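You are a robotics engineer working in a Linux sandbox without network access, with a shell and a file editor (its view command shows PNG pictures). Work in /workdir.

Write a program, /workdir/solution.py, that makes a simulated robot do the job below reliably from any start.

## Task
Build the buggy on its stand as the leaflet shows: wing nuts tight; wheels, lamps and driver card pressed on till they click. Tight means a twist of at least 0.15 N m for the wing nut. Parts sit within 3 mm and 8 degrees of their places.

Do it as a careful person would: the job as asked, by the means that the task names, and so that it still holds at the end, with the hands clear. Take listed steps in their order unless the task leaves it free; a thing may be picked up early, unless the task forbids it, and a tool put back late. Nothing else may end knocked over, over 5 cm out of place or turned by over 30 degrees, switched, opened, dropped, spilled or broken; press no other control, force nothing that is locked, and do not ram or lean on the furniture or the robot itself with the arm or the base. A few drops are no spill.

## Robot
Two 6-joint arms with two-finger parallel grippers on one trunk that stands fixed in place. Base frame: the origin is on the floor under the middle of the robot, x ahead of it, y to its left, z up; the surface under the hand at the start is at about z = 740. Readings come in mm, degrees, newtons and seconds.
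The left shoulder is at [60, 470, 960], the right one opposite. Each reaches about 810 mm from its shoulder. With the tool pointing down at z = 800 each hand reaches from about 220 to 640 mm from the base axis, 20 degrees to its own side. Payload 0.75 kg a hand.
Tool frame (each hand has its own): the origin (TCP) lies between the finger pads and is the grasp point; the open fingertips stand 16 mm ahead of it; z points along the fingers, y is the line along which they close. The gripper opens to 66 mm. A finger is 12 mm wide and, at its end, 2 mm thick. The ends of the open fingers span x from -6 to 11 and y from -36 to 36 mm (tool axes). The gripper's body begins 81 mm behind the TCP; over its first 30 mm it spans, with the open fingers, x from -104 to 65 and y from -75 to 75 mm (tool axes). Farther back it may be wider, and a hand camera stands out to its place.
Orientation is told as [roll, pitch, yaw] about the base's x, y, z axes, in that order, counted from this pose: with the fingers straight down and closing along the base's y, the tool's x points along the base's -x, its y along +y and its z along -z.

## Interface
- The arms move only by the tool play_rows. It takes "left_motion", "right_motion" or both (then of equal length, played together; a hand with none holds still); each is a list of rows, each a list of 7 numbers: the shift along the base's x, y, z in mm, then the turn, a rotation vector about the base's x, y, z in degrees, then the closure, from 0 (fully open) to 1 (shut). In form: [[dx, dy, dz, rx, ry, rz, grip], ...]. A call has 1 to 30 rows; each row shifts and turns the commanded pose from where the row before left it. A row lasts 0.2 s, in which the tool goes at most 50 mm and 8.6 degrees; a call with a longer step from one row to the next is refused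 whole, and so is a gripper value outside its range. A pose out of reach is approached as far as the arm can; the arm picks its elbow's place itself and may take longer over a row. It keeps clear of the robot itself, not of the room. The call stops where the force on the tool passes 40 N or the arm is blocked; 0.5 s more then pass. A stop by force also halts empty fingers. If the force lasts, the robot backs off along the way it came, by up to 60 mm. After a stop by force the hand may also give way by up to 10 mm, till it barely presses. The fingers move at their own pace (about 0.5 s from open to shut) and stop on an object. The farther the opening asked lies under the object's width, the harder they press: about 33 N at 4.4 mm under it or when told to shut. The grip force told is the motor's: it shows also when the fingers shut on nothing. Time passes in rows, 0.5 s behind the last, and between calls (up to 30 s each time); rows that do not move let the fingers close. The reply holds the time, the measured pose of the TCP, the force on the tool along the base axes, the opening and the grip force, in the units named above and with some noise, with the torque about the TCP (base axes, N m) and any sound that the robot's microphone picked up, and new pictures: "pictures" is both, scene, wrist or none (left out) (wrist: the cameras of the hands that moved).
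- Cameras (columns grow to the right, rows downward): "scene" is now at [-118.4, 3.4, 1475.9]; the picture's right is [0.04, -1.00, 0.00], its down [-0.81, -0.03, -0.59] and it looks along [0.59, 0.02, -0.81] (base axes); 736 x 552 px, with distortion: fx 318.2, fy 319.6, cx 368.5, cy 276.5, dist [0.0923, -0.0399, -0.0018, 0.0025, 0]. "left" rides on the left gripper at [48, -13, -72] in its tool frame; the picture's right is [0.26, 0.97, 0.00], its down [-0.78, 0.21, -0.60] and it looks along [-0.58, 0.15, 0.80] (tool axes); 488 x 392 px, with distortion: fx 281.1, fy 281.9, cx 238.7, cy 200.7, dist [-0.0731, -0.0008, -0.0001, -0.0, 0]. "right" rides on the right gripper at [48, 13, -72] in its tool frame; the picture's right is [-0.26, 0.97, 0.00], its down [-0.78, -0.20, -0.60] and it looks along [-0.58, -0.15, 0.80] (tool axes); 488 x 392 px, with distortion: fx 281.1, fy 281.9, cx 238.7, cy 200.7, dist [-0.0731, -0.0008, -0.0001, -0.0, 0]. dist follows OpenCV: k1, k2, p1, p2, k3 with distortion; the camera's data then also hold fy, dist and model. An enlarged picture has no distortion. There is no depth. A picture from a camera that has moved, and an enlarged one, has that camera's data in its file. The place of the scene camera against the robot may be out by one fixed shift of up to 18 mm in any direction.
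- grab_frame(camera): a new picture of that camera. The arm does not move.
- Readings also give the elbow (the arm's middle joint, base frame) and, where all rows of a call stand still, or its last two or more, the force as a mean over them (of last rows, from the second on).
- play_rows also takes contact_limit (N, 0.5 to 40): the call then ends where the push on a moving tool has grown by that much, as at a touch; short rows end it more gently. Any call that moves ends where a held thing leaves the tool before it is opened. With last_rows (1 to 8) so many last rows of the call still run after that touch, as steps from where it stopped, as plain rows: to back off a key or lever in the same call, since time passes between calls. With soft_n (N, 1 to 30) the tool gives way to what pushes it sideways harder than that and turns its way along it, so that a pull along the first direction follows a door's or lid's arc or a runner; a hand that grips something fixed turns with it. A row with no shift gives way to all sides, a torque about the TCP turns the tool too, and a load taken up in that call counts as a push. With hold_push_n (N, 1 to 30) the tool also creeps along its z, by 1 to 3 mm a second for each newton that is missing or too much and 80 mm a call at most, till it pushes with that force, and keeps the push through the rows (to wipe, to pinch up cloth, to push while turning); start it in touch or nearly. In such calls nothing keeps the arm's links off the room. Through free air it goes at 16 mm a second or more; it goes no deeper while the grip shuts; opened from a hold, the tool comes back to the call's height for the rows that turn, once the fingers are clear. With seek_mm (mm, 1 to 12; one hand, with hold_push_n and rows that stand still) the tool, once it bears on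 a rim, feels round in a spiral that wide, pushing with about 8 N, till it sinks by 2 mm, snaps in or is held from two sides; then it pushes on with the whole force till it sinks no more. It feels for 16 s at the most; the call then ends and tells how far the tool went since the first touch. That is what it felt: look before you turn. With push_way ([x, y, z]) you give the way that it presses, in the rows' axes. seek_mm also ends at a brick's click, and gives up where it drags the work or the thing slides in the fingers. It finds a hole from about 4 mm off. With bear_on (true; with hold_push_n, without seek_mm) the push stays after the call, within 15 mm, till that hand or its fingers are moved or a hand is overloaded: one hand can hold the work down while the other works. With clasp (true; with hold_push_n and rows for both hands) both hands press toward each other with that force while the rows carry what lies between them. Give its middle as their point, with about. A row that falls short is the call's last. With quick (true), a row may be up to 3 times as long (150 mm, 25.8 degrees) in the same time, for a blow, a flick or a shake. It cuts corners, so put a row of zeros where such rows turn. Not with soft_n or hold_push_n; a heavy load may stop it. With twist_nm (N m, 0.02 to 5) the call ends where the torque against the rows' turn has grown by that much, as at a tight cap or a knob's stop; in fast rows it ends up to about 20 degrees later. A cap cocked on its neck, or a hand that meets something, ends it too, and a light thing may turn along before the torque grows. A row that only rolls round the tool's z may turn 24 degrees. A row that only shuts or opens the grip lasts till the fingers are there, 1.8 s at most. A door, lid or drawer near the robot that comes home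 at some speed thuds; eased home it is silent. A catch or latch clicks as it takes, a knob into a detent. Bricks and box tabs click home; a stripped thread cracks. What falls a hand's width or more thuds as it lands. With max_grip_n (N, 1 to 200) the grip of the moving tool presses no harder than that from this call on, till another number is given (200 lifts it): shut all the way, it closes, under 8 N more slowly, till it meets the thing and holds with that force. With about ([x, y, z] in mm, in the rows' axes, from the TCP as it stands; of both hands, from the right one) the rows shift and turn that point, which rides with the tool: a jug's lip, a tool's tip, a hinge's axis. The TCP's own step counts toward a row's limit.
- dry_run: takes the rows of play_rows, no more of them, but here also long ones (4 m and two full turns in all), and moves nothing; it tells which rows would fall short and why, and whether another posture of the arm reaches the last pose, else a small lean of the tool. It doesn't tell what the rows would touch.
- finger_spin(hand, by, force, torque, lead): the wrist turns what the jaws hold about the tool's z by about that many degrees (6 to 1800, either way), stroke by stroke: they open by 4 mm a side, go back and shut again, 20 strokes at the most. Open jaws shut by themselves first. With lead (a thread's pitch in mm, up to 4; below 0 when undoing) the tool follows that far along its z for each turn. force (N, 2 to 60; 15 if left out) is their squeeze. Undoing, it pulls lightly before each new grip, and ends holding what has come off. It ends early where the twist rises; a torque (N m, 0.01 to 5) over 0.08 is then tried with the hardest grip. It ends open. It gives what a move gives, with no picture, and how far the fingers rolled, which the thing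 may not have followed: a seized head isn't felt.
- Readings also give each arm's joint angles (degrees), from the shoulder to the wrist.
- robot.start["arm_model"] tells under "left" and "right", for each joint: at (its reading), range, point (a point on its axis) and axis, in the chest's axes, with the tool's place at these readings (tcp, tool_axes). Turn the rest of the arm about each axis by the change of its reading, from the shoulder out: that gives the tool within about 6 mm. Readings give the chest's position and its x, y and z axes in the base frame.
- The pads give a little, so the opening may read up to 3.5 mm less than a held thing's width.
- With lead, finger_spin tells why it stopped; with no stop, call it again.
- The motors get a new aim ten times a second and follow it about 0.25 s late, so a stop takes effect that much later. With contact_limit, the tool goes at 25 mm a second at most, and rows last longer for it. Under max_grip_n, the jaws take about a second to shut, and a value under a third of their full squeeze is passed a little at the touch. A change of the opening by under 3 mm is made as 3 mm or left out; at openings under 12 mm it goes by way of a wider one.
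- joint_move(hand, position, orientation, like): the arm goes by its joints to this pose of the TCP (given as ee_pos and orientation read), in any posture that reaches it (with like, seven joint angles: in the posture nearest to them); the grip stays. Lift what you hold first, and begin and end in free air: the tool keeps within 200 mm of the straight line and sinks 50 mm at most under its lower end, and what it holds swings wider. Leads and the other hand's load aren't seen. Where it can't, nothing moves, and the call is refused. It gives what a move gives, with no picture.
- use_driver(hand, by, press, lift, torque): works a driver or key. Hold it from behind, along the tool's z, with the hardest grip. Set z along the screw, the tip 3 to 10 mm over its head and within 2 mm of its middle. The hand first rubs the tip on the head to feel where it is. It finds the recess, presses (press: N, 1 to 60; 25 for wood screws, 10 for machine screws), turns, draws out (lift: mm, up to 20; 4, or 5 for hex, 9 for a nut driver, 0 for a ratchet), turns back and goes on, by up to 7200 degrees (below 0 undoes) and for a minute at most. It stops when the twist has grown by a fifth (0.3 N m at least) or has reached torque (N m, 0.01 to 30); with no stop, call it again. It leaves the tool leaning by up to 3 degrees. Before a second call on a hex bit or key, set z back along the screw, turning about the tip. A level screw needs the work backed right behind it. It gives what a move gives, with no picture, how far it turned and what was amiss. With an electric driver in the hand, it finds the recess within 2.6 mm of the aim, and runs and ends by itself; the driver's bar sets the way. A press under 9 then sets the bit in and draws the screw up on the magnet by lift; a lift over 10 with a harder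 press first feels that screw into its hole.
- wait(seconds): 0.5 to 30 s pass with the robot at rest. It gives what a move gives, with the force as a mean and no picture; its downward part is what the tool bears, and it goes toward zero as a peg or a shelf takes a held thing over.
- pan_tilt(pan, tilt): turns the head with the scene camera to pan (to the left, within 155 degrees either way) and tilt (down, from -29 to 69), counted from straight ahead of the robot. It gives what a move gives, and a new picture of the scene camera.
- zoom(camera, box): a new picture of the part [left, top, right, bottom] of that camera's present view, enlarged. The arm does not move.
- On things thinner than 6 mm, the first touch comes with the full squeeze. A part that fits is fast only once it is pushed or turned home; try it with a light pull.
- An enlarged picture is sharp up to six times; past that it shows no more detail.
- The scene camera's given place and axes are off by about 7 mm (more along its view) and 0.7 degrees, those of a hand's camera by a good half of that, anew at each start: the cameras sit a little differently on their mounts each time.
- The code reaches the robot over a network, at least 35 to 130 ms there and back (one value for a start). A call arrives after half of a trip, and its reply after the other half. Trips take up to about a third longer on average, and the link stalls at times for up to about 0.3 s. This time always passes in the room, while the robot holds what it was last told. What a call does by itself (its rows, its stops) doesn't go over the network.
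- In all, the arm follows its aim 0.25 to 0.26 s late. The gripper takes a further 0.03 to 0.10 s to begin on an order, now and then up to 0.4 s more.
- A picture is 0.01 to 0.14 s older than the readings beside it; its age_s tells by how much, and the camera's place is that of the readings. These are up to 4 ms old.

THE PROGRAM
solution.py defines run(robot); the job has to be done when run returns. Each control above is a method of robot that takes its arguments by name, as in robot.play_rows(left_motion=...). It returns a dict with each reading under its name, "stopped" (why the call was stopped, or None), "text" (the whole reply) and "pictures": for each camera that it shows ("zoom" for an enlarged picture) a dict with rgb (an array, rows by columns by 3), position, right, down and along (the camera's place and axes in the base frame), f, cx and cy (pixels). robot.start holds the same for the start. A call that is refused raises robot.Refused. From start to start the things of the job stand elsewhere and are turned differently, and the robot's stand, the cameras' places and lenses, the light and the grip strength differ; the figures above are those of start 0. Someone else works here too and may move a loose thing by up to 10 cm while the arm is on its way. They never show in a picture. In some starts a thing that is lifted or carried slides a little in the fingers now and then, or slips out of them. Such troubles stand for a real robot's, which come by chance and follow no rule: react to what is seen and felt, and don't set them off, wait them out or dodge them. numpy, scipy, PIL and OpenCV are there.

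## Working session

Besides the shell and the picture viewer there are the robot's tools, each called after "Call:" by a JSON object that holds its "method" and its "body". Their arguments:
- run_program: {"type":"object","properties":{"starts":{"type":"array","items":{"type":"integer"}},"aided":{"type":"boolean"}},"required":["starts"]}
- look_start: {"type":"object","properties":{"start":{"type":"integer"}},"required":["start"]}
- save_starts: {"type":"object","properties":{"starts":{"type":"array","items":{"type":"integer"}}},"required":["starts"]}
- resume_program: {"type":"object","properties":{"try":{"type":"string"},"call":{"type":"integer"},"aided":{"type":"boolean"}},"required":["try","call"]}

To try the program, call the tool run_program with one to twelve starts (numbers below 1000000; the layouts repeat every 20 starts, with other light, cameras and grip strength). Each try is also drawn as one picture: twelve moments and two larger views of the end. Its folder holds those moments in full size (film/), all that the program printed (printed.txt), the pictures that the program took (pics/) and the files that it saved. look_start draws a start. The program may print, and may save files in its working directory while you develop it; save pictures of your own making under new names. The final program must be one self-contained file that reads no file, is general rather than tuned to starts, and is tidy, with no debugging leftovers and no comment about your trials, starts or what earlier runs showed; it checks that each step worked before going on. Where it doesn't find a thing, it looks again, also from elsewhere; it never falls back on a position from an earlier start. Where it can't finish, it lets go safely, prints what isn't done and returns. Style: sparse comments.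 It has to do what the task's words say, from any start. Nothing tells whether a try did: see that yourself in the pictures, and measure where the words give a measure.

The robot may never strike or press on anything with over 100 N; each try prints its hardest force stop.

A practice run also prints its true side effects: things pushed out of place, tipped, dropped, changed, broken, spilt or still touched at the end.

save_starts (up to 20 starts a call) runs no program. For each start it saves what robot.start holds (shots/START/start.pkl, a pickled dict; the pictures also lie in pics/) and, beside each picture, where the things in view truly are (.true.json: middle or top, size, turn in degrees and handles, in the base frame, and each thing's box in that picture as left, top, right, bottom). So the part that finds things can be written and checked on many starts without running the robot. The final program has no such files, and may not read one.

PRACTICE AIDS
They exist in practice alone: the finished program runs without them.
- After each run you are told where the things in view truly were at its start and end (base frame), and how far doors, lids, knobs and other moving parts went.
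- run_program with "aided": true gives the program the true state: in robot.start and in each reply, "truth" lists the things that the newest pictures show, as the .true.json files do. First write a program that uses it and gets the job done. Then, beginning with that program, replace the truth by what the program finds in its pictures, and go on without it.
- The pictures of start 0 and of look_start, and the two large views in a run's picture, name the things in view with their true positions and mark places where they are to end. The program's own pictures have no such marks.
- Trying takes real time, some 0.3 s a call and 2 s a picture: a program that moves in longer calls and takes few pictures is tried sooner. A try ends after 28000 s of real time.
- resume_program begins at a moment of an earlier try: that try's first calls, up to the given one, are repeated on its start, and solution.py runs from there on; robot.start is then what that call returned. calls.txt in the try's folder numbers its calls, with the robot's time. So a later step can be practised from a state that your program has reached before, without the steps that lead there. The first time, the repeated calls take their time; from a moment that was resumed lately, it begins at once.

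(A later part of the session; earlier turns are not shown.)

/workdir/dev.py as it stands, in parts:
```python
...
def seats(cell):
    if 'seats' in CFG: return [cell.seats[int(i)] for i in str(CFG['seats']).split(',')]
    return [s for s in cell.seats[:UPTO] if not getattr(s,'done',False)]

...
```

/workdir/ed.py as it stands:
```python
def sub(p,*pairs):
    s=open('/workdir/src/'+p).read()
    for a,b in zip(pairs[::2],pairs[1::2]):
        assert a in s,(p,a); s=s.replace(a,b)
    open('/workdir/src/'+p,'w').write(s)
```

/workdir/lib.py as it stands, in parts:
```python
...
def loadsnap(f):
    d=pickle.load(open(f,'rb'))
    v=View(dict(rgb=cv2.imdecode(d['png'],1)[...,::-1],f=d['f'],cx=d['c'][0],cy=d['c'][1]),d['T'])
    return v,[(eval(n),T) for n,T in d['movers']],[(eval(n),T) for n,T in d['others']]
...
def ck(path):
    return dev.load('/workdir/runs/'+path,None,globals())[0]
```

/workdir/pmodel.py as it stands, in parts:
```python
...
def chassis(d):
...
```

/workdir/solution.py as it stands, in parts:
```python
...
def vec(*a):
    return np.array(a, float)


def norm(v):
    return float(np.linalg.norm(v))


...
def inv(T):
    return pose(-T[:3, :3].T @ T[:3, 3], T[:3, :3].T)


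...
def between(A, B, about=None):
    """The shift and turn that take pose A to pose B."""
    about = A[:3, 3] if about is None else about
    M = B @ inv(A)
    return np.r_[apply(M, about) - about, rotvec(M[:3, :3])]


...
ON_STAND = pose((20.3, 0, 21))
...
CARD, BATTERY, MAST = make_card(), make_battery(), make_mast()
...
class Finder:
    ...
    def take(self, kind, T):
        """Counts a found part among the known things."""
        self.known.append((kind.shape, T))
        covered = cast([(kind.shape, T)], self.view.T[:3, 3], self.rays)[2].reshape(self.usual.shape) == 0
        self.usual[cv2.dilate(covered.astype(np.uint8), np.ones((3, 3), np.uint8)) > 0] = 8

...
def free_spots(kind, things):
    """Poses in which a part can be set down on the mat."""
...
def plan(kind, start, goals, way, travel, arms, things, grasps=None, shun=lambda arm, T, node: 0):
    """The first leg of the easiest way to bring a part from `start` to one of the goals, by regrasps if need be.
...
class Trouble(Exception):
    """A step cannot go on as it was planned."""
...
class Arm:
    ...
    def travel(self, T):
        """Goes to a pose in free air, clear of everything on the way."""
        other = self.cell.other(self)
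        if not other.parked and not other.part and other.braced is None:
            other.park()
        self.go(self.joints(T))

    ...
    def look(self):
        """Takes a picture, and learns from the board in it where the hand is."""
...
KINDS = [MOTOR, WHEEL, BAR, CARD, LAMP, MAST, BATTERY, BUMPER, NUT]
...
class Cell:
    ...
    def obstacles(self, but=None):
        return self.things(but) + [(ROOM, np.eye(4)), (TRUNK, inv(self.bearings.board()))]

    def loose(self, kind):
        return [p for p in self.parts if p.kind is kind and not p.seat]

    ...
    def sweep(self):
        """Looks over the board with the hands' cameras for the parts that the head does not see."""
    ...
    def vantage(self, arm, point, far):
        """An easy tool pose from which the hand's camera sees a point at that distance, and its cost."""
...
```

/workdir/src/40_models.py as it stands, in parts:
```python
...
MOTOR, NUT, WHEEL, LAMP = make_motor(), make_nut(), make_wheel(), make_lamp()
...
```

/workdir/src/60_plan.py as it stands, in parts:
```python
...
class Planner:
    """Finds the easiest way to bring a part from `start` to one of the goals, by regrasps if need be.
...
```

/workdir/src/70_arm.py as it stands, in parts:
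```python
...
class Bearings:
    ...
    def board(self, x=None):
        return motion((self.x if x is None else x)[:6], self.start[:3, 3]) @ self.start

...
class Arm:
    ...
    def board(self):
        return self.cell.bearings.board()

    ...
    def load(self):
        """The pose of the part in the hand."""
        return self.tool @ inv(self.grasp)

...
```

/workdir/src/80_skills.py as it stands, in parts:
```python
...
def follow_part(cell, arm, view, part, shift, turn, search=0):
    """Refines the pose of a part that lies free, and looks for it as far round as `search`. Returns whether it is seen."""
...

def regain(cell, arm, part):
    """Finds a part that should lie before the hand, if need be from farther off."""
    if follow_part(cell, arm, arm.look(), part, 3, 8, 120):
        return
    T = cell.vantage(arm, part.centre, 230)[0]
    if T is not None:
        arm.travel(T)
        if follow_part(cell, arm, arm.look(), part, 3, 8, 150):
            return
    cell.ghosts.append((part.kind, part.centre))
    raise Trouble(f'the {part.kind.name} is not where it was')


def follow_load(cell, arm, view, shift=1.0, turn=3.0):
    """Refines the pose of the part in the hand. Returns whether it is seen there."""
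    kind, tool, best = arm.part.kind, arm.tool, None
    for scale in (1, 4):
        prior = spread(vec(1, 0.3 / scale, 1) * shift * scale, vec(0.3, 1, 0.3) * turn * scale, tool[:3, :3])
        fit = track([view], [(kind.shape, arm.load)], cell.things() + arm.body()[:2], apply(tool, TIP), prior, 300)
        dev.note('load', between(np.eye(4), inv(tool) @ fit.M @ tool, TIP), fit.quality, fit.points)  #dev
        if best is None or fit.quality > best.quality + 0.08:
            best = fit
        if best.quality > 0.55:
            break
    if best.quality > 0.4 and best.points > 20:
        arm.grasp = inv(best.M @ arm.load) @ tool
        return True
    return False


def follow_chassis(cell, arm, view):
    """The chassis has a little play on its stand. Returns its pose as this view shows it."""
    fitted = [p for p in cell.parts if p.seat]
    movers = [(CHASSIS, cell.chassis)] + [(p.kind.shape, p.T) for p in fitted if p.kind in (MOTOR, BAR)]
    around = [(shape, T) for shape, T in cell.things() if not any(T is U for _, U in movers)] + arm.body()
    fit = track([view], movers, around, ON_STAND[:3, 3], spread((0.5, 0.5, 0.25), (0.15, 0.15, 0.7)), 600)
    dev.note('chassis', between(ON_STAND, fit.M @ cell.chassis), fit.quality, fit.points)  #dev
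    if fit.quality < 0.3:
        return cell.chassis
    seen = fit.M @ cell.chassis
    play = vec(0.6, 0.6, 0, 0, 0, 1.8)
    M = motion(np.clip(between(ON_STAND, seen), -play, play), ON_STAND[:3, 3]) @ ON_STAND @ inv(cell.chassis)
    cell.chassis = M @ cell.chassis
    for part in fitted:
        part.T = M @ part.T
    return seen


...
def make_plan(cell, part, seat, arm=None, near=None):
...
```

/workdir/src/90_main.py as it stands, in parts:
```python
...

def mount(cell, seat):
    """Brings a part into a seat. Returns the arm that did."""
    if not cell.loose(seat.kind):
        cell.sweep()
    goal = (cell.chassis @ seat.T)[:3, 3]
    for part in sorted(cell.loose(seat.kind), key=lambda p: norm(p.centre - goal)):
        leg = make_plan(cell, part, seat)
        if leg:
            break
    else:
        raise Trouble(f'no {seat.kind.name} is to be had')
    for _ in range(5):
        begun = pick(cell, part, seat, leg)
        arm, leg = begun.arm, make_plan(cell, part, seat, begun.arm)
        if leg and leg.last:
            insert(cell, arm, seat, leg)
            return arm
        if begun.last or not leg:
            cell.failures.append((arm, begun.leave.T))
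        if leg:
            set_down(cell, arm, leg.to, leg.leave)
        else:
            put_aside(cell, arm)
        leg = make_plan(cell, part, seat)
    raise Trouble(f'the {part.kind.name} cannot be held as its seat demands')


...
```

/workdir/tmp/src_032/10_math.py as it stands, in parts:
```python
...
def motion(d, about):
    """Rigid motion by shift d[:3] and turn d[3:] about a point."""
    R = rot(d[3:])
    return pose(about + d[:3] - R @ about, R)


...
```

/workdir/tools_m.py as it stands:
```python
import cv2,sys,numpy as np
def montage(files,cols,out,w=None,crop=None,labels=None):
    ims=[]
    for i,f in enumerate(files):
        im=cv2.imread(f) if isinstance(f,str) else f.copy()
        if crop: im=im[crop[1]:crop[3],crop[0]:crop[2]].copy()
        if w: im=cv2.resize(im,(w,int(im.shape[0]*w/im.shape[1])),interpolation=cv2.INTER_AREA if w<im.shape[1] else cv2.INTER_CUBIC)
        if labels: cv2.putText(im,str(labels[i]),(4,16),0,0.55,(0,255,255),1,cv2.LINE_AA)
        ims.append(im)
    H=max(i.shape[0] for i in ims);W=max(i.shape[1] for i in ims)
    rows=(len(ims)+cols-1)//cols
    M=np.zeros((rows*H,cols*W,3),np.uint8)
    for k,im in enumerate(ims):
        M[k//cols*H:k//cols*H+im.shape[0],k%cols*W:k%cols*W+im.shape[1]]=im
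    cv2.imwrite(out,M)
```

```bash
cd /workdir && export OMP_NUM_THREADS=1; cat > tmp/e.py <<'E'
from ed import sub
sub('90_main.py',
'''def mount(cell, seat):
    """Brings a part into a seat. Returns the arm that did."""
    if not cell.loose(seat.kind):
        cell.sweep()
    goal = (cell.chassis @ seat.T)[:3, 3]
    for part in sorted(cell.loose(seat.kind), key=lambda p: norm(p.centre - goal)):
        leg = make_plan(cell, part, seat)
        if leg:
            break
    else:
        raise Trouble(f'no {seat.kind.name} is to be had')
''','''def choose(cell, seat):
    """The part to fetch for a seat, and the first leg of its way."""
    if not cell.loose(seat.kind):
        cell.sweep()
    goal = (cell.chassis @ seat.T)[:3, 3]
    for closely in (False, True):
        for part in sorted(cell.loose(seat.kind), key=lambda p: norm(p.centre - goal)):
            if closely:
                inspect(cell, cell.arms, part)
            leg = make_plan(cell, part, seat)
            if leg:
                return part, leg
    raise Trouble(f'no {seat.kind.name} is to be had')


def mount(cell, seat):
    """Brings a part into a seat. Returns the arm that did."""
    part, leg = choose(cell, seat)
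''')
s=open('src/80_skills.py').read()
a=s.index('def regain'); b=s.index('def follow_load')
s=s[:a]+'''def inspect(cell, arms, part):
    """Looks for a part from a little way off."""
    (T, _), arm = min(((cell.vantage(arm, part.centre, 220), arm) for arm in arms), key=lambda v: v[0][1])
    if T is not None:
        arm.travel(T)
        if follow_part(cell, arm, arm.look(), part, 3, 8, 150):
            return
    cell.ghosts.append((part.kind, part.centre))
    raise Trouble(f'the {part.kind.name} is not where it was')


def regain(cell, arm, part):
    """Finds a part that should lie before the hand."""
    if not follow_part(cell, arm, arm.look(), part, 3, 8, 120):
        inspect(cell, [arm], part)


'''+s[b:]
open('src/80_skills.py','w').write(s)
E
PYTHONPATH=. python tmp/e.py; python build.py && python -m pyflakes solution.py 2>/dev/null | head; python t23.py 11 7 2; cat > t49.py <<'E'
# dry test of code paths without a robot
from lib import *
c=ck('032_start12/ck_362.pkl'); arm=c.arms[0]
import glob
f=sorted(glob.glob('runs/032_start12/dbg/*_part.pkl'))
for g in f[:3]+f[-6:-3]:
    v,m,o=loadsnap(g); kind=[k for k in KINDS if k.shape is m[0][0]][0]; p=min([p for p in c.parts if p.kind is kind],key=lambda p:norm(p.T[:3,3]-m[0][1][:3,3]))
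    print(follow_part(c,arm,v,p,3,8,120))
v,m,o=loadsnap(sorted(glob.glob('runs/032_start12/dbg/*_ins.pkl'))[6]); follow_chassis(c,arm,v); print(between(ON_STAND,c.chassis))
leg=make_plan(c,c.loose(BATTERY)[0],c.seats[16]); print(leg.cost,leg.skew.round(2).trace()); arm=leg.arm; arm.part=c.loose(BATTERY)[0]; arm.grasp=inv(arm.part.T)@leg.take.T; arm.width=leg.width
print(make_plan(c,arm.part,c.seats[16],arm).cost)
print(Planner(BATTERY,[arm],c.obstacles(),(arm.grasp,arm.width)).plan(arm.part.T,free_spots(BATTERY,c.obstacles())).to)
print([c.vantage(a,vec(x,y*a.side,0),250)[1] for a in c.arms for x,y in ((-150, 150), (-150, 390), (60, 440), (90, 220), (-20, 300), (120, 40))])
E
python t49.py
```

```text
built {} 2327
11 [465  50] 19s rrmot:r5/38° rwnut:l7/60° fwnut:lr9/60° bum:NONE llam:rl12/52° rlam:rl16/52° dcar:rl11/52° bat:r5/38° fmas:r3/53°
7 [465 100] 15s rrmot:rl7/22° frmot:r5/30° rwnut:l4/60° fwnut:l5/60° bum:NONE llam:rl11/52° rlam:rl11/52° dcar:rl11/52° bat:rl5/15° fmas:r57/75°
2 [465 150] 11s rrmot:rl8/22° frmot:l4/30° rwnut:ll10/60° fwnut:l5/60° llam:ll11/52° rlam:r6/52° dcar:rl11/52° bat:rl5/15° fmas:NONE
0 0s part wheel [1.3 -0.2 1.3 0.2 0.8 -0.0] 0.54 171.15 0
True
0 0s part wheel [2.6 -0.2 1.8 0.1 -1.1 0.3] 0.47 183.62 0
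True
0 0s part bumper [0.3 -0.6 -0.0 -2.5 0.5 0.0] 0.56 165.79 0
0 0s part bumper [-4.9 -3.8 2.3 -90.7 0.8 -0.6] 0.38 122.18 0.03
True
0 0s part driver card [1.8 3.4 -1.4 2.6 3.7 0.2] 0.53 213.01 0
0 0s part driver card [3.4 -1.6 -4.7 0.5 3.7 -0.8] 0.56 209.34 0.03
True
0 0s part driver card [1.2 1.6 -0.3 0.8 -1.4 1.0] 0.44 219.01 0
0 0s part driver card [1.5 -5.0 -3.2 -2.2 -0.1 -1.1] 0.54 200.20 0.03
True
0 0s part battery [-0.0 0.6 -0.0 -0.0 0.0 0.6] 0.56 148.04 0
0 0s part battery [-0.1 0.6 -0.0 -0.1 0.1 0.6] 0.56 148.10 0.03
True
0 0s chassis [0.0 0.3 0.1 0.1 -0.1 -1.6] 0.37 369.80
[ 0.04  0.27  0.    0.    0.   -1.63]
0.9387677843260087 4.0
0.6223017548435263
[[   0.97   -0.26    0.   -133.  ]
 [   0.26    0.97    0.    -60.  ]
 [   0.      0.      1.      0.  ]
 [   0.      0.      0.      1.  ]]
[0.3432533780559426, 0.10926959802698662, 0.10488028686117153, 0.17879266264268046, 0.15489092606692, 0.5058057573486721, 0.09354403241634643, 0.015557845477989808, 0.1281709349783306, 0.0480058112882059, 0.021395094103657572, 0.4397850907977045]
```

Call:
{"method": "run_program", "body": {"starts": [0,9,11,17]}}

```text
start 0: the program ran to its end; ended at 2988 s after 982 calls; force stops 0; side effects: none; picture: runs/033_start0/film.png
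truly, at the start (base frame, mm): yellow drive motor middle [405.0, 282.0, 760.0], turned 0.0 degrees; yellow drive motor middle [534.0, 282.0, 760.0], turned -180.0 degrees; yellow drive motor middle [406.0, -182.0, 760.0], turned 0.0 degrees; yellow drive motor middle [535.0, -182.0, 760.0], turned -180.0 degrees; teal clamp bar middle [457.0, 390.0, 760.0], turned -90.0 degrees; teal clamp bar middle [509.0, 390.0, 760.0], turned -90.0 degrees; grey bumper middle [562.0, 460.0, 755.0], turned -123.0 degrees; block battery middle [489.0, -230.0, 773.0], turned 120.0 degrees; flag mast middle [580.0, -303.0, 801.0], turned -90.0 degrees; red wheel middle [363.0, 184.0, 775.0], turned 0.0 degrees; red wheel middle [453.0, 184.0, 775.0], turned -180.0 degrees; red wheel middle [364.0, -84.0, 775.0], turned 0.0 degrees; red wheel middle [454.0, -84.0, 775.0], turned -180.0 degrees; wing nut middle [355.0, 415.0, 755.0], turned 162.0 degrees; amber lamp middle [254.0, -290.0, 747.0], turned 82.0 degrees; wing nut middle [409.0, 351.0, 755.0], turned -34.0 degrees
truly, at the end (base frame, mm): yellow drive motor middle [476.0, 71.0, 781.0], turned 1.0 degrees; yellow drive motor middle [560.0, 73.0, 781.0], turned -179.0 degrees; yellow drive motor middle [478.0, -8.0, 781.0], turned 2.0 degrees; yellow drive motor middle [561.0, -6.0, 781.0], turned -179.0 degrees; teal clamp bar middle [464.0, 32.0, 795.0], turned -91.0 degrees; teal clamp bar middle [574.0, 34.0, 795.0], turned -90.0 degrees; grey bumper middle [592.0, 443.0, 755.0], turned -122.0 degrees; block battery middle [521.0, -247.0, 773.0], turned 120.0 degrees; flag mast middle [614.0, -321.0, 801.0], turned -90.0 degrees; red wheel middle [397.0, 167.0, 775.0], turned 0.0 degrees; red wheel middle [489.0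, 167.0, 775.0], turned -180.0 degrees; red wheel middle [400.0, -101.0, 775.0], turned 0.0 degrees; red wheel middle [489.0, -101.0, 775.0], turned 180.0 degrees; wing nut middle [486.0, 29.0, 776.0], turned 90.0 degrees; amber lamp middle [254.0, -290.0, 747.0], turned 82.0 degrees; wing nut middle [574.0, 34.0, 806.0], turned -65.0 degrees
BUG LinAlgError('Singular matrix')
trouble: bug
trouble: the front wing nut is not seen on its stud
trouble: the front wing nut does not come tight
trouble: the front wing nut is not in its seat
trouble: no wheel is to be had
trouble: no wheel is to be had
trouble: no wheel is to be had
trouble: no wheel is to be had
trouble: no wheel is to be had
trouble: no wheel is to be had
trouble: no wheel is to be had
trouble: no wheel is to be had
given up: ['front wing nut', 'rear left wheel', 'rear right wheel'] sim 2988 real 5156

start 9: the program ran to its end; ended at 1279 s after 518 calls; force stops 0; side effects: none; picture: runs/033_start9/film.png
truly, at the start (base frame, mm): yellow drive motor middle [405.0, 232.0, 760.0], turned 0.0 degrees; yellow drive motor middle [535.0, 232.0, 760.0], turned 180.0 degrees; yellow drive motor middle [405.0, -232.0, 760.0], turned 0.0 degrees; yellow drive motor middle [535.0, -232.0, 760.0], turned -180.0 degrees; teal clamp bar middle [457.0, 340.0, 760.0], turned -90.0 degrees; teal clamp bar middle [509.0, 340.0, 760.0], turned -90.0 degrees; grey bumper middle [600.0, 404.0, 755.0], turned 14.0 degrees; block battery middle [396.0, -314.0, 773.0], turned -5.0 degrees; flag mast middle [580.0, -353.0, 801.0], turned -90.0 degrees; red wheel middle [363.0, 134.0, 775.0], turned 0.0 degrees; red wheel middle [453.0, 134.0, 775.0], turned -180.0 degrees; red wheel middle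 [363.0, -134.0, 775.0], turned 0.0 degrees; red wheel middle [453.0, -134.0, 775.0], turned 180.0 degrees; wing nut middle [402.0, 397.0, 755.0], turned -17.0 degrees; amber lamp middle [613.0, -380.0, 756.0], turned -115.0 degrees; wing nut middle [399.0, 350.0, 755.0], turned -139.0 degrees
truly, at the end (base frame, mm): yellow drive motor middle [443.0, 39.0, 781.0], turned 1.0 degrees; yellow drive motor middle [525.0, 41.0, 781.0], turned -178.0 degrees; yellow drive motor middle [445.0, -40.0, 781.0], turned 1.0 degrees; yellow drive motor middle [528.0, -38.0, 781.0], turned -179.0 degrees; teal clamp bar middle [430.0, 0.0, 795.0], turned -89.0 degrees; teal clamp bar middle [539.0, 3.0, 795.0], turned -89.0 degrees; grey bumper middle [600.0, 404.0, 755.0], turned 14.0 degrees; block battery middle [396.0, -314.0, 773.0], turned -5.0 degrees; flag mast middle [580.0, -353.0, 801.0], turned -90.0 degrees; red wheel middle [364.0, 134.0, 775.0], turned 0.0 degrees; red wheel middle [574.0, 64.0, 775.0], turned 180.0 degrees; red wheel middle [364.0, -134.0, 775.0], turned 0.0 degrees; red wheel middle [454.0, -134.0, 775.0], turned -180.0 degrees; wing nut middle [402.0, 397.0, 755.0], turned -17.0 degrees; amber lamp middle [614.0, -380.0, 756.0], turned -115.0 degrees; wing nut middle [540.0, 2.0, 806.0], turned -46.0 degrees
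trouble: the rear wing nut is not seen on its stud
trouble: the rear wing nut is not seen on its stud
trouble: the rear wing nut is not seen on its stud
trouble: the rear wing nut is not in its seat
trouble: there is no way to take the wing nut
trouble: the wing nut is not where it was
trouble: there is no way to take the wing nut
trouble: the wing nut is not where it was
trouble: the rear left wheel is not in its seat
trouble: the rear left wheel is not in its seat
trouble: no wheel is to be had
trouble: no wheel is to be had
given up: ['rear wing nut', 'front wing nut', 'rear left wheel'] sim 1279 real 2355

start 11: the program ran to its end; ended at 2017 s after 817 calls; force stops 0; side effects: bg nut0 is still touched; picture: runs/033_start11/film.png
truly, at the start (base frame, mm): yellow drive motor middle [405.0, 282.0, 760.0], turned 0.0 degrees; yellow drive motor middle [535.0, 282.0, 760.0], turned -180.0 degrees; yellow drive motor middle [405.0, -182.0, 760.0], turned 0.0 degrees; yellow drive motor middle [535.0, -182.0, 760.0], turned -180.0 degrees; teal clamp bar middle [457.0, 390.0, 760.0], turned -90.0 degrees; teal clamp bar middle [509.0, 390.0, 760.0], turned -90.0 degrees; grey bumper middle [651.0, 445.0, 750.0], turned 81.0 degrees; block battery middle [415.0, -227.0, 773.0], turned -154.0 degrees; flag mast middle [580.0, -303.0, 801.0], turned -90.0 degrees; red wheel middle [363.0, 184.0, 775.0], turned 0.0 degrees; red wheel middle [453.0, 184.0, 775.0], turned -180.0 degrees; red wheel middle [363.0, -84.0, 775.0], turned 0.0 degrees; red wheel middle [453.0, -84.0, 775.0], turned 180.0 degrees; wing nut middle [360.0, 443.0, 755.0], turned 81.0 degrees; amber lamp middle [513.0, -97.0, 756.0], turned -75.0 degrees; wing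 nut middle [548.0, 436.0, 755.0], turned 117.0 degrees
truly, at the end (base frame, mm): yellow drive motor middle [447.0, 89.0, 781.0], turned -2.0 degrees; yellow drive motor middle [530.0, 87.0, 781.0], turned 178.0 degrees; yellow drive motor middle [444.0, 10.0, 781.0], turned -2.0 degrees; yellow drive motor middle [528.0, 8.0, 781.0], turned 179.0 degrees; teal clamp bar middle [432.0, 50.0, 795.0], turned -92.0 degrees; teal clamp bar middle [542.0, 48.0, 795.0], turned -94.0 degrees; grey bumper middle [652.0, 445.0, 750.0], turned 84.0 degrees; block battery middle [416.0, -228.0, 773.0], turned -154.0 degrees; flag mast middle [581.0, -305.0, 801.0], turned -90.0 degrees; red wheel middle [367.0, 182.0, 775.0], turned 0.0 degrees; red wheel middle [458.0, 182.0, 775.0], turned 180.0 degrees; red wheel middle [365.0, -85.0, 775.0], turned 0.0 degrees; red wheel middle [458.0, -86.0, 775.0], turned 180.0 degrees; wing nut middle [92.0, 74.0, 838.0], turned 62.0 degrees; amber lamp middle [515.0, -98.0, 756.0], turned -75.0 degrees; wing nut middle [542.0, 47.0, 806.0], turned -117.0 degrees
trouble: there is no way to take the wing nut
trouble: the front wing nut does not go in
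trouble: the front wing nut is not in its seat
trouble: there is no way to take the wing nut
trouble: there is no way to take the wing nut
trouble: no wheel is to be had
trouble: the wheel is not where it was
trouble: the wheel is not where it was
trouble: the wheel is not where it was
trouble: the wheel is not where it was
trouble: no wheel is to be had
trouble: no wheel is to be had
trouble: no wheel is to be had
given up: ['front wing nut', 'rear left wheel', 'rear right wheel'] sim 2017 real 3906

start 17: the program ran to its end; ended at 2116 s after 794 calls; force stops 2, the hardest at 40 N; side effects: none; picture: runs/033_start17/film.png
truly, at the start (base frame, mm): yellow drive motor middle [355.0, 282.0, 760.0], turned 0.0 degrees; yellow drive motor middle [485.0, 282.0, 760.0], turned 180.0 degrees; yellow drive motor middle [355.0, -182.0, 760.0], turned 0.0 degrees; yellow drive motor middle [485.0, -182.0, 760.0], turned -180.0 degrees; teal clamp bar middle [407.0, 390.0, 760.0], turned -90.0 degrees; teal clamp bar middle [459.0, 390.0, 760.0], turned -90.0 degrees; grey bumper middle [556.0, 407.0, 755.0], turned 67.0 degrees; block battery middle [410.0, -257.0, 773.0], turned 130.0 degrees; flag mast middle [530.0, -303.0, 801.0], turned -90.0 degrees; red wheel middle [313.0, 184.0, 775.0], turned 0.0 degrees; red wheel middle [403.0, 184.0, 775.0], turned -180.0 degrees; red wheel middle [313.0, -84.0, 775.0], turned 0.0 degrees; red wheel middle [403.0, -84.0, 775.0], turned 180.0 degrees; wing nut middle [421.0, 308.0, 755.0], turned -92.0 degrees; amber lamp middle [288.0, 39.0, 756.0], turned -20.0 degrees; wing nut middle [496.0, 371.0, 755.0], turned 63.0 degrees
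truly, at the end (base frame, mm): yellow drive motor middle [396.0, 93.0, 781.0], turned -2.0 degrees; yellow drive motor middle [480.0, 91.0, 781.0], turned 179.0 degrees; yellow drive motor middle [394.0, 14.0, 781.0], turned -1.0 degrees; yellow drive motor middle [477.0, 11.0, 781.0], turned 178.0 degrees; teal clamp bar middle [382.0, 53.0, 795.0], turned 89.0 degrees; teal clamp bar middle [492.0, 51.0, 795.0], turned -93.0 degrees; grey bumper middle [558.0, 409.0, 755.0], turned 67.0 degrees; block battery middle [411.0, -255.0, 773.0], turned 130.0 degrees; flag mast middle [531.0, -301.0, 801.0], turned -90.0 degrees; red wheel middle [315.0, 186.0, 775.0], turned 0.0 degrees; red wheel middle [405.0, 186.0, 775.0], turned 180.0 degrees; red wheel middle [315.0, -82.0, 775.0], turned 0.0 degrees; red wheel middle [405.0, -82.0, 775.0], turned 180.0 degrees; wing nut middle [492.0, 50.0, 806.0], turned -92.0 degrees; amber lamp middle [290.0, 41.0, 756.0], turned -20.0 degrees; wing nut middle [382.0, 54.0, 810.0], turned 121.0 degrees
trouble: the front wing nut has slid in the fingers
trouble: the front wing nut does not go in
trouble: the front wing nut does not go in
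trouble: the front wing nut is not in its seat
trouble: no wheel is to be had
trouble: no wheel is to be had
trouble: no wheel is to be had
trouble: no wheel is to be had
trouble: no wheel is to be had
trouble: no wheel is to be had
trouble: no wheel is to be had
trouble: no wheel is to be had
given up: ['front wing nut', 'rear left wheel', 'rear right wheel'] sim 2116 real 4353
```

```bash
cd /workdir; for s in 0 9 11 17; do echo "== $s"; grep -E "DONE|TROUBLE|ENTERED|TIGHT|sweep|BUG|GIVEN|SLID|STOP.*force" runs/033_start$s/log.txt | sed 's/CHECKPOINT//' | cut -c1-110 | head -34; done; grep -A14 BUG runs/033_start0/log.txt | tail -9
```

```text
== 0
38 64s ENTERED rear left motor 1
41 67s  DONE rear left motor took 31 real 122
85 134s ENTERED rear right motor 1
88 137s  DONE rear right motor took 70 real 228
106 158s ENTERED front left motor 0
109 160s  DONE front left motor took 23 real 268
130 191s ENTERED front right motor 0
133 194s  DONE front right motor took 34 real 316
154 224s ENTERED rear clamp bar 0
157 227s  DONE rear clamp bar took 33 real 366
176 252s ENTERED front clamp bar 0
179 255s  DONE front clamp bar took 28 real 409
197 279s ENTERED rear wing nut 0
328 573s TIGHT 0.34 0.19
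328 573s  DONE rear wing nut took 318 real 1047
384 641s ENTERED front wing nut 10
597 1223s BUG       ~~~~~~~~~^^^^^^^^^^^^^^^^^^^^^^^^^^^^^^^^^^^^^^^^^^^^^^^^^^^^^^^^^^^^^^^^^^^^^^^^^^^^^^^^^
597 1223s TROUBLE bug
602 1228s BOARD SLID [33.7 -18.3 0.3 0.0 -0.0 0.1]
614 1269s TROUBLE the front wing nut is not seen on its stud
866 2077s TROUBLE the front wing nut does not come tight
877 2108s TROUBLE the front wing nut is not in its seat
877 2108s GIVEN UP front wing nut
877 2108s  DONE front wing nut took 1535 real 3227
887 2198s TROUBLE no wheel is to be had
901 2313s TROUBLE no wheel is to be had
915 2435s TROUBLE no wheel is to be had
929 2534s TROUBLE no wheel is to be had
929 2534s GIVEN UP rear left wheel
929 2534s  DONE rear left wheel took 427 real 4163
938 2632s TROUBLE no wheel is to be had
952 2742s TROUBLE no wheel is to be had
966 2862s TROUBLE no wheel is to be had
980 2972s TROUBLE no wheel is to be had
== 9
33 57s ENTERED rear left motor 0
36 59s  DONE rear left motor took 24 real 113
64 95s ENTERED rear right motor 3
67 98s  DONE rear right motor took 38 real 178
86 126s ENTERED front left motor 0
89 129s  DONE front left motor took 31 real 225
108 157s ENTERED front right motor 0
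111 160s  DONE front right motor took 32 real 276
133 189s ENTERED rear clamp bar 0
136 192s  DONE rear clamp bar took 31 real 326
160 216s ENTERED front clamp bar 1
163 219s  DONE front clamp bar took 27 real 368
190 252s ENTERED rear wing nut 3
303 545s TROUBLE the rear wing nut is not seen on its stud
314 582s TROUBLE the rear wing nut is not seen on its stud
324 618s TROUBLE the rear wing nut is not seen on its stud
335 660s TROUBLE the rear wing nut is not in its seat
335 660s GIVEN UP rear wing nut
335 660s  DONE rear wing nut took 441 real 1233
345 716s TROUBLE there is no way to take the wing nut
359 778s TROUBLE the wing nut is not where it was
380 877s TROUBLE there is no way to take the wing nut
396 964s TROUBLE the wing nut is not where it was
396 964s GIVEN UP front wing nut
397 966s  DONE front wing nut took 306 real 1749
420 992s ENTERED rear left wheel 0
441 1025s TROUBLE the rear left wheel is not in its seat
467 1072s ENTERED rear left wheel 0
488 1106s TROUBLE the rear left wheel is not in its seat
502 1183s TROUBLE no wheel is to be had
516 1267s TROUBLE no wheel is to be had
516 1267s GIVEN UP rear left wheel
516 1267s  DONE rear left wheel took 301 real 2343
== 11
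33 57s ENTERED rear left motor 0
36 59s  DONE rear left motor took 24 real 114
58 91s ENTERED rear right motor 1
61 94s  DONE rear right motor took 34 real 169
83 126s ENTERED front left motor 1
86 129s  DONE front left motor took 35 real 222
106 159s ENTERED front right motor 0
109 162s  DONE front right motor took 34 real 273
128 189s ENTERED rear clamp bar 0
131 192s  DONE rear clamp bar took 30 real 320
151 216s ENTERED front clamp bar 0
154 219s  DONE front clamp bar took 27 real 363
168 270s TROUBLE there is no way to take the wing nut
214 354s ENTERED rear wing nut 1
343 601s TIGHT 0.37 -0.35
343 601s  DONE rear wing nut took 382 real 1063
432 713s TROUBLE the front wing nut does not go in
709 1301s TROUBLE the front wing nut is not in its seat
721 1358s TROUBLE there is no way to take the wing nut
738 1436s TROUBLE there is no way to take the wing nut
738 1436s GIVEN UP front wing nut
738 1436s  DONE front wing nut took 834 real 2473
749 1525s TROUBLE no wheel is to be had
756 1575s TROUBLE the wheel is not where it was
765 1630s TROUBLE the wheel is not where it was
777 1708s TROUBLE the wheel is not where it was
777 1708s GIVEN UP rear left wheel
777 1708s  DONE rear left wheel took 272 real 3162
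785 1784s TROUBLE the wheel is not where it was
795 1843s TROUBLE no wheel is to be had
805 1920s TROUBLE no wheel is to be had
815 1993s TROUBLE no wheel is to be had
815 1993s GIVEN UP rear right wheel
815 1993s  DONE rear right wheel took 285 real 3874
== 17
37 63s ENTERED rear left motor 1
40 66s  DONE rear left motor took 29 real 123
68 102s ENTERED rear right motor 2
71 105s  DONE rear right motor took 40 real 188
98 138s ENTERED front left motor 2
101 141s  DONE front left motor took 36 real 242
119 166s ENTERED front right motor 0
122 169s  DONE front right motor took 28 real 287
142 198s ENTERED rear clamp bar 1
145 201s  DONE rear clamp bar took 32 real 335
167 227s ENTERED front clamp bar 1
170 230s  DONE front clamp bar took 30 real 387
193 260s ENTERED rear wing nut 1
302 513s TIGHT 0.40 -0.24
302 513s  DONE rear wing nut took 283 real 936
342 572s STOP stopped in row 3 (right hand): the force on the tool passed its limit at 40 N (the readings are 
344 574s STOP stopped in row 6 (right hand): the force on the tool passed its limit at 40 N (the readings are 
345 577s TROUBLE the front wing nut has slid in the fingers
498 774s TROUBLE the front wing nut does not go in
601 901s TROUBLE the front wing nut does not go in
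665 988s ENTERED front wing nut 10
674 1007s TROUBLE the front wing nut is not in its seat
674 1007s GIVEN UP front wing nut
674 1007s  DONE front wing nut took 494 real 1863
685 1105s TROUBLE no wheel is to be had
701 1226s TROUBLE no wheel is to be had
717 1351s TROUBLE no wheel is to be had
733 1475s TROUBLE no wheel is to be had
733 1475s GIVEN UP rear left wheel
733 1475s  DONE rear left wheel took 468 real 2832
744 1610s TROUBLE no wheel is to be had
760 1770s TROUBLE no wheel is to be had
776 1931s TROUBLE no wheel is to be had
792 2084s TROUBLE no wheel is to be had
    ainv = _umath_linalg.inv(a, signature=signature)
    raise LinAlgError("Singular matrix")
numpy.linalg.LinAlgError: Singular matrix

597 1223s TROUBLE bug
602 1228s BOARD SLID [33.7 -18.3 0.3 0.0 -0.0 0.1]
602 1228s survey [('wheel', 0.79), ('wheel', 0.78), ('wheel', 0.78), ('wheel', 0.72), ('_', 0.44), ('driver card', 0.68), ('lamp', 0.79), ('_', 0.43), ('flag mast', 0.74), ('_', 0.63), ('_', 0.47), ('battery', 0.67), ('bumper', 0.71), ('_', 0.67), ('_', 0.45)] LACKING []
```

```bash
cd /workdir && export OMP_NUM_THREADS=1; cat > t49.py <<'E'
from lib import *
for f in('033_start17/ck_674.pkl','033_start11/ck_738.pkl','033_start0/ck_877.pkl'):
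    c=ck(f); print(f,between(ON_STAND,c.chassis), np.linalg.det(c.chassis[:3,:3]),c.bearings.board()[:3,3])
    for p in c.parts:
        if p.kind in(WHEEL,NUT) : print('  ',p.kind.name,p.T[:3,3],p.T[2,:3],p.T[:3,1],p.seat and p.seat.name, np.linalg.det(p.T[:3,:3]))
    print('  ',[ (p.T[:3,3]-(c.chassis@p.seat.T)[:3,3]).round(1).tolist() for p in c.parts if p.seat])
E
python t49.py; sed -n '/^674/,/^701/p' runs/033_start17/log.txt | cut -c1-150 | head -40
```

```text
033_start17/ck_674.pkl [-0.6   0.23  0.    0.    0.   -1.14] 0.6299984808788622 [418.51  49.06 749.66]
   wing nut [66.99 -0.36 49.16] [-0.04 -0.02  1.  ] [ 0.87 -0.04 -0.02] rear wing nut 0.6674551132475065
   wheel [-102.36  134.64   25.78] [-0.16 -0.    0.99] [ 0.  1. -0.] None 0.9999999999999999
   wheel [-11.83 134.64  26.26] [-0.13 -0.    0.99] [ 0.01  1.   -0.  ] None 0.9999999999999998
   wheel [-102.63 -134.12   25.88] [ 0.15 -0.01  0.99] [ 0.   -1.   -0.01] None 0.9999999999999997
   wheel [ -11.94 -134.13   26.25] [-0.   -0.01  1.  ] [ 0.   -1.   -0.01] None 1.0000000000000002
   wing nut [-27.66   1.19  49.4 ] [0. 0. 1.] [-0.64 -0.36  0.  ] None 0.6299984808788621
   [[-0.0, -0.0, 0.0], [0.0, -0.0, 0.0], [-0.0, -0.0, 0.0], [-0.0, -0.0, 0.0], [0.0, -0.0, 0.0], [-0.0, 0.0, 0.0], [-0.1, 0.4, -0.2]]
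033_start11/ck_738.pkl [-0.18  0.3   0.    0.    0.   -1.3 ] 0.22675527535299417 [472.38  48.84 751.52]
   wing nut [131.02  -2.19  49.05] [ 0.01 -0.    1.  ] [ 1.81 -0.1  -0.  ] rear wing nut 0.2729686202493431
   wheel [-134.85 -129.69   57.52] [-0.29 -0.02  0.96] [-0.04 -1.   -0.02] None 1.0
   wheel [-125.7   125.9    58.65] [-0.27 -0.03  0.96] [ 0.02 -1.   -0.03] None 1.0000000000000002
   wing nut [99.68 -3.63 20.77] [-0.72  0.   -0.7 ] [-0.93 -0.37  0.  ] None 1.0
   wheel [-101.49  134.35   25.94] [-0.12 -0.01  0.99] [ 0.    1.   -0.01] None 1.0
   wheel [-102.56 -134.12   25.83] [ 0.24 -0.01  0.97] [ 0.   -1.   -0.01] None 1.0000000000000007
   [[0.0, -0.0, 0.0], [0.0, -0.0, 0.0], [-0.0, 0.0, 0.0], [0.0, -0.0, 0.0], [-0.0, 0.0, 0.0], [0.0, -0.0, 0.0], [-12.1, 0.3, -0.4]]
033_start0/ck_877.pkl [ 0.6  -0.2   0.    0.    0.   -1.08] 1.4706469097563373 [502.6   24.37 760.99]
   wing nut [54.75  1.36 49.59] [-0.    0.01  1.  ] [0.58 0.87 0.01] rear wing nut 1.4014250073159118
   wing nut [-9.12 -0.39 25.27] [-0.04  0.01  1.  ] [0.02 1.   0.01] None 1.0000000000000002
   wheel [-10.83 134.71  27.03] [ 0.1  -0.01  0.99] [-0.    1.   -0.01] None 1.0000000000000002
   wheel [-102.96  135.58   26.21] [-0.02 -0.    1.  ] [ 0.  1. -0.] None 0.9999999999999997
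   wheel [-101.05 -132.56   26.97] [-0.12 -0.01  0.99] [ 0.   -1.   -0.01] None 1.0000000000000004
   wheel [ -10.89 -133.67   26.65] [-0.07 -0.01  1.  ] [-0.   -1.   -0.01] None 0.9999999999999998
   [[-0.0, 0.0, 0.0], [0.0, 0.0, 0.0], [0.0, -0.0, 0.0], [-0.0, 0.0, 0.0], [0.0, -0.0, 0.0], [0.0, 0.0, 0.0], [2.1, 2.1, 0.2]]
674 1007s look left [-1.8 -0.9 0.1 -0.1 0.2 -0.1] [0.5 0.6 0.5 0.2 0.2 0.2] 0.43 134.27 3
674 1007s chassis [-0.6 0.2 -0.0 0.0 -0.0 -1.1] 0.01 12.00
674 1007s PLACED front wing nut [0.0 0.0 0.0 0.0 0.0 0.0] out [0.0] 0.00 0
674 1007s TROUBLE the front wing nut is not in its seat
674 1007s GIVEN UP front wing nut
674 1007s CHECKPOINT DONE front wing nut took 494 real 1863
676 1039s look left [-1.6 -0.4 0.4 -0.1 0.3 0.0] [0.5 0.6 0.5 0.1 0.2 0.1] 0.51 217.98 0
676 1039s part wheel [0.5 -0.1 0.0 -0.1 -0.1 0.3] 0.80 150.37 0
676 1039s part wheel [0.3 -0.2 0.3 -0.1 -12.9 0.4] 0.80 159.32 0.03
679 1059s look right [-1.3 -1.4 0.2 -0.1 -0.1 -0.1] [0.6 0.6 0.5 0.2 0.2 0.2] 0.74 203.54 0
679 1059s part wheel [0.1 0.5 0.7 0.2 -1.3 -0.1] 0.80 168.73 0
679 1059s part wheel [0.0 0.5 1.1 0.1 -3.2 -0.1] 0.78 168.51 0.03
682 1084s look left [-3.0 -0.2 0.5 -0.0 0.2 -0.1] [0.6 0.6 0.6 0.2 0.2 0.2] 0.49 296.19 0
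682 1084s part wheel [-0.7 0.0 0.7 -0.1 1.4 0.1] 0.78 160.89 0
682 1084s part wheel [-1.1 -0.0 1.2 -0.1 -12.3 0.3] 0.79 165.25 0.03
685 1105s look right [-2.0 -1.0 0.5 -0.1 -0.0 -0.1] [0.6 0.6 0.6 0.2 0.2 0.2] 0.69 284.22 0
685 1105s part wheel [-0.1 0.7 1.3 1.1 0.0 0.1] 0.71 197.03 0
685 1105s part wheel [0.0 -1.5 0.9 23.6 6.7 175.1] 0.72 174.07 0.03
685 1105s TROUBLE no wheel is to be had
690 1127s survey [('wheel', 0.77), ('wheel', 0.76), ('_', 0.75), ('wheel', 0.72), ('wheel', 0.71), ('driver card', 0.62), ('lamp', 0.81), ('lamp', 0.7
692 1161s look left [-1.7 -0.4 0.6 -0.1 0.2 0.0] [0.6 0.6 0.5 0.2 0.2 0.2] 0.52 215.38 0
692 1161s part wheel [0.4 -0.2 0.1 -0.3 1.6 0.4] 0.80 152.29 0
695 1182s look right [-0.9 -0.9 0.2 -0.1 -0.1 -0.0] [0.6 0.6 0.5 0.2 0.2 0.2] 0.75 203.33 0
695 1182s part wheel [0.2 0.4 0.5 -0.2 1.0 -0.0] 0.80 162.62 0
695 1182s part wheel [-0.2 0.5 1.4 -0.2 -15.8 -0.3] 0.80 170.00 0.03
698 1206s look left [-2.6 -0.1 0.5 -0.1 0.2 -0.1] [0.6 0.6 0.6 0.2 0.2 0.2] 0.49 299.13 0
698 1206s part wheel [-0.7 -0.1 0.7 -0.0 0.9 -0.1] 0.75 155.30 0
698 1206s part wheel [-0.8 0.3 1.1 -24.8 1.1 -178.0] 0.56 117.15 0.03
701 1226s look right [-1.8 -0.7 0.3 -0.0 -0.1 -0.0] [0.6 0.6 0.6 0.2 0.2 0.2] 0.68 277.23 0
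```

```bash
cd /workdir && export OMP_NUM_THREADS=1; cat > tmp/e.py <<'E'
from ed import sub
sub('80_skills.py',
'''    M = motion(np.clip(between(ON_STAND, seen), -play, play), ON_STAND[:3, 3]) @ ON_STAND @ inv(cell.chassis)
    cell.chassis = M @ cell.chassis
    for part in fitted:
        part.T = M @ part.T
''','''    kept = motion(np.clip(between(ON_STAND, seen), -play, play), ON_STAND[:3, 3]) @ ON_STAND
    for part in fitted:
        part.T = kept @ inv(cell.chassis) @ part.T
    cell.chassis = kept
''')
E
PYTHONPATH=. python tmp/e.py; cat > t49.py <<'E'
from lib import *
for s in(0,9,11,17):
    print(s,[(int(f.split('_')[-1][:-4]),'%.0e'%(np.linalg.det(dev.load(f,None,globals())[0].chassis[:3,:3])-1)) for f in sorted(glob.glob('runs/033_start%d/ck_*'%s),key=os.path.getmtime)[15:25]])
E
python t49.py; sed -n '/DONE front clamp/,/TIGHT/p' runs/033_start17/log.txt | grep -vE " (look|load|key) |  (glide|creep|stroke) " | cut -c1-140 | head -120
```

```text
0 [(157, '7e-10'), (176, '1e-08'), (178, '1e-08'), (179, '2e-08'), (197, '4e-07'), (199, '4e-07'), (328, '5e-02'), (384, '1e-01'), (386, '1e-01'), (602, '5e-01')]
9 [(136, '9e-09'), (160, '1e-07'), (162, '1e-07'), (163, '3e-07'), (190, '9e-06'), (192, '9e-06'), (308, '3e-01'), (319, '8e-01'), (329, '8e-01'), (335, '8e-01')]
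11 [(131, '-7e-10'), (151, '-1e-08'), (153, '-1e-08'), (154, '-2e-08'), (214, '-4e-07'), (216, '-4e-07'), (343, '-2e-01'), (702, '-8e-01'), (738, '-8e-01'), (777, '-8e-01')]
17 [(145, '-9e-10'), (167, '-1e-08'), (169, '-1e-08'), (170, '-3e-08'), (193, '-4e-07'), (195, '-4e-07'), (302, '-6e-02'), (665, '-4e-01'), (667, '-4e-01'), (674, '-4e-01')]
170 230s CHECKPOINT DONE front clamp bar took 30 real 387
170 230s leg rear wing nut left 6.46 True lean 36.24 open 44.00 [0.0 0.0 1.0]
172 236s part wing nut [0.0 -0.1 0.4 -0.8 -3.0 0.9] 0.69 120.50 0
172 236s part wing nut [0.0 -0.1 0.4 -0.9 -3.4 0.7] 0.69 120.97 0.03
174 239s part wing nut [-0.1 -0.0 -0.0 -0.2 -0.1 -0.1] 0.75 125.14 0
179 243s pinch off [0.3 -0.1 -0.1 0.1 -0.0 -0.3]
180 244s width 26.90 28.00
184 252s chassis [0.5 0.3 -0.1 -0.2 -0.1 0.6] 0.53 228.84
184 252s    seen aside [4.1 3.0 0.0] h [23.2] turn [-0.1 -0.9 0.0] F [-6.7 3.2 2.6]
186 254s chassis [0.6 0.4 -0.0 -0.2 -0.2 0.7] 0.57 220.59
186 254s    seen aside [-4.8 -1.2 0.0] h [2.1] turn [-0.2 0.3 -0.0] F [-9.4 4.1 3.3]
191 258s chassis [0.5 0.4 -0.1 -0.2 -0.2 0.7] 0.56 231.52
191 258s    seen aside [-0.1 -0.2 0.0] h [-2.2] turn [-0.1 -0.4 0.0] F [-9.8 4.8 4.2]
193 260s chassis [0.4 0.5 -0.2 -0.2 -0.2 0.8] 0.55 227.19
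193 260s    seen aside [0.1 0.1 0.0] h [-6.1] turn [0.3 -0.0 0.0] F [-11.9 4.1 4.4]
193 260s ENTERED rear wing nut 1
193 260s CHECKPOINT entered real 431
195 263s CHECKPOINT in rear wing nut real 435
196 263s chassis [0.4 0.6 -0.2 -0.1 0.0 0.7] 0.59 297.02
196 263s PLACED rear wing nut [0.3 0.6 5.7 0.3 0.4 -0.3] out [5.7] 0.72 97.62
198 269s chassis [0.4 0.6 -0.3 -0.0 -0.0 0.6] 0.54 423.14
198 269s nut [54.6 -0.2 33.9] turned -1.83 tilt 1.39 0.64 1
200 281s rolled -43.53 159.44 off [-0.1 0.4 1.0] w 16.00 twist 0.12
203 285s chassis [0.2 0.7 -0.2 0.0 0.0 0.4] 0.56 385.24
203 285s nut [55.0 -0.1 32.5] turned -6.25 tilt 1.30 0.67 1
205 294s rolled -56.08 160.28 off [-2.4 -0.3 -2.9] w 17.30 twist 0.09
209 299s chassis [0.1 0.7 -0.2 0.0 -0.0 0.3] 0.57 383.22
209 299s nut [54.8 0.0 32.3] turned 2.63 tilt 0.64 0.69 1
211 312s rolled -64.27 160.18 off [0.2 -0.1 -2.7] w 15.70 twist 0.15
214 316s chassis [-0.1 0.8 -0.3 -0.0 -0.0 0.3] 0.56 380.58
214 316s nut [55.1 0.0 31.6] turned -4.65 tilt 1.42 0.68 1
216 330s rolled -57.10 159.95 off [-0.3 0.3 -2.4] w 15.70 twist 0.18
219 334s chassis [-0.1 0.8 -0.2 -0.0 -0.0 0.2] 0.55 389.21
219 334s nut [54.8 0.2 31.5] turned -8.32 tilt 1.85 0.67 1
221 346s rolled -53.59 159.73 off [-0.4 -0.3 -1.5] w 16.00 twist 0.16
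224 350s chassis [-0.2 0.8 -0.2 -0.1 -0.0 0.1] 0.58 374.98
224 350s nut [55.1 -0.1 30.6] turned -5.49 tilt 1.48 0.67 1
226 364s rolled -56.79 159.64 off [-1.1 -0.5 -1.0] w 16.00 twist 0.12
229 368s chassis [-0.2 0.7 -0.3 -0.0 -0.0 0.1] 0.57 384.65
229 368s nut [55.0 -0.2 30.5] turned -3.71 tilt 1.68 0.68 1
231 377s rolled -58.55 159.64 off [-0.2 -0.8 1.3] w 16.00 twist 0.13
234 381s chassis [-0.2 0.7 -0.3 -0.1 -0.1 -0.4] 0.54 385.61
234 381s nut [54.8 -0.1 30.2] turned -1.86 tilt 0.97 0.68 1
237 394s rolled -60.09 159.94 off [-1.7 -0.7 -1.3] w 16.00 twist 0.12
240 398s chassis [-0.1 0.8 -0.3 -0.1 -0.1 -0.6] 0.58 374.81
240 398s nut [54.8 -0.2 30.0] turned -0.32 tilt 1.71 0.67 1
243 408s rolled -61.54 160.11 off [-1.1 -0.7 -3.7] w 16.00 twist 0.17
246 413s chassis [0.1 0.5 -0.2 -0.1 -0.2 -0.1] 0.57 363.74
246 413s nut [55.0 -0.3 29.5] turned -0.93 tilt 2.05 0.67 1
249 423s rolled -61.38 159.91 off [-0.8 -0.3 -2.8] w 16.00 twist 0.14
252 427s chassis [0.2 0.6 -0.1 -0.1 -0.0 0.0] 0.59 355.22
252 427s nut [55.0 -0.4 28.8] turned -2.45 tilt 2.31 0.70 1
255 438s rolled -59.77 160.30 off [-1.5 -1.1 -3.2] w 16.00 twist 0.14
258 442s chassis [0.2 0.7 -0.2 -0.1 -0.1 -0.3] 0.61 354.01
258 442s nut [54.5 -0.2 29.0] turned 0.88 tilt 0.64 0.67 1
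261 458s rolled -62.35 160.09 off [-2.2 -1.3 -2.3] w 16.30 twist 0.17
264 462s chassis [0.1 0.5 -0.1 -0.1 -0.1 -1.1] 0.59 335.23
264 462s nut [54.7 -0.2 28.4] turned 1.84 tilt 1.68 0.69 1
266 474s STOP stopped in row 21 (left hand): the torque grew by the amount asked; the commanded pose is now the measured one
266 474s rolled -62.84 55.68 off [0.6 -1.5 -2.2] w 16.60 twist -0.05
271 479s chassis [0.3 0.7 0.2 -0.0 -0.2 -1.5] 0.52 332.69
271 479s nut [54.4 0.2 28.8] turned 3.89 tilt 0.98 0.75 1
279 488s swing -16.67 twist -0.04 idle 0.12 off [-0.8 0.5 -1.4 0.1 0.1 0.2] F [-13.2 11.2 1.7] w 15.70
280 489s swing -8.33 twist 0.03 idle 0.12 off [-0.4 0.0 -1.1 -0.1 0.1 0.4] F [3.7 -4.6 4.9] w 17.00
281 490s swing 0.00 twist 0.19 idle 0.12 off [-0.6 -0.7 -1.6 0.2 0.3 0.2] F [-18.7 17.0 2.3] w 17.30
282 492s swing 8.33 twist 0.23 idle 0.12 off [-0.9 -0.5 -1.6 -0.2 0.4 0.6] F [4.2 -6.2 -0.2] w 17.30
283 493s swing 16.67 twist 0.27 idle 0.12 off [-0.6 -1.0 -1.7 0.3 0.3 0.5] F [-20.3 17.1 5.0] w 17.60
284 494s swing 25.00 twist 0.31 idle 0.12 off [-0.8 -0.7 -1.9 -0.0 0.2 0.8] F [5.6 -6.2 9.8] w 17.90
288 498s chassis [0.4 0.5 -0.1 0.1 -0.1 -1.8] 0.55 204.22
288 498s nut [53.5 0.8 27.9] turned 3.23 tilt 4.23 0.69 1
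296 507s swing -16.67 twist -0.03 idle 0.12 off [-0.8 0.4 -2.7 0.1 0.0 0.1] F [-11.6 10.4 2.4] w 15.70
297 508s swing -8.33 twist 0.14 idle 0.12 off [-0.4 0.9 -2.5 0.2 0.4 0.6] F [-17.1 14.5 1.2] w 17.00
298 509s swing 0.00 twist 0.40 idle 0.12 off [-0.4 0.7 -2.9 0.3 0.5 1.1] F [-19.8 18.1 1.6] w 17.30
302 513s chassis [0.7 0.7 0.1 -0.0 -0.2 -2.1] 0.58 129.30
302 513s nut [53.3 0.4 28.1] turned 2.59 tilt 2.48 0.67 1
302 513s TIGHT 0.40 -0.24
```

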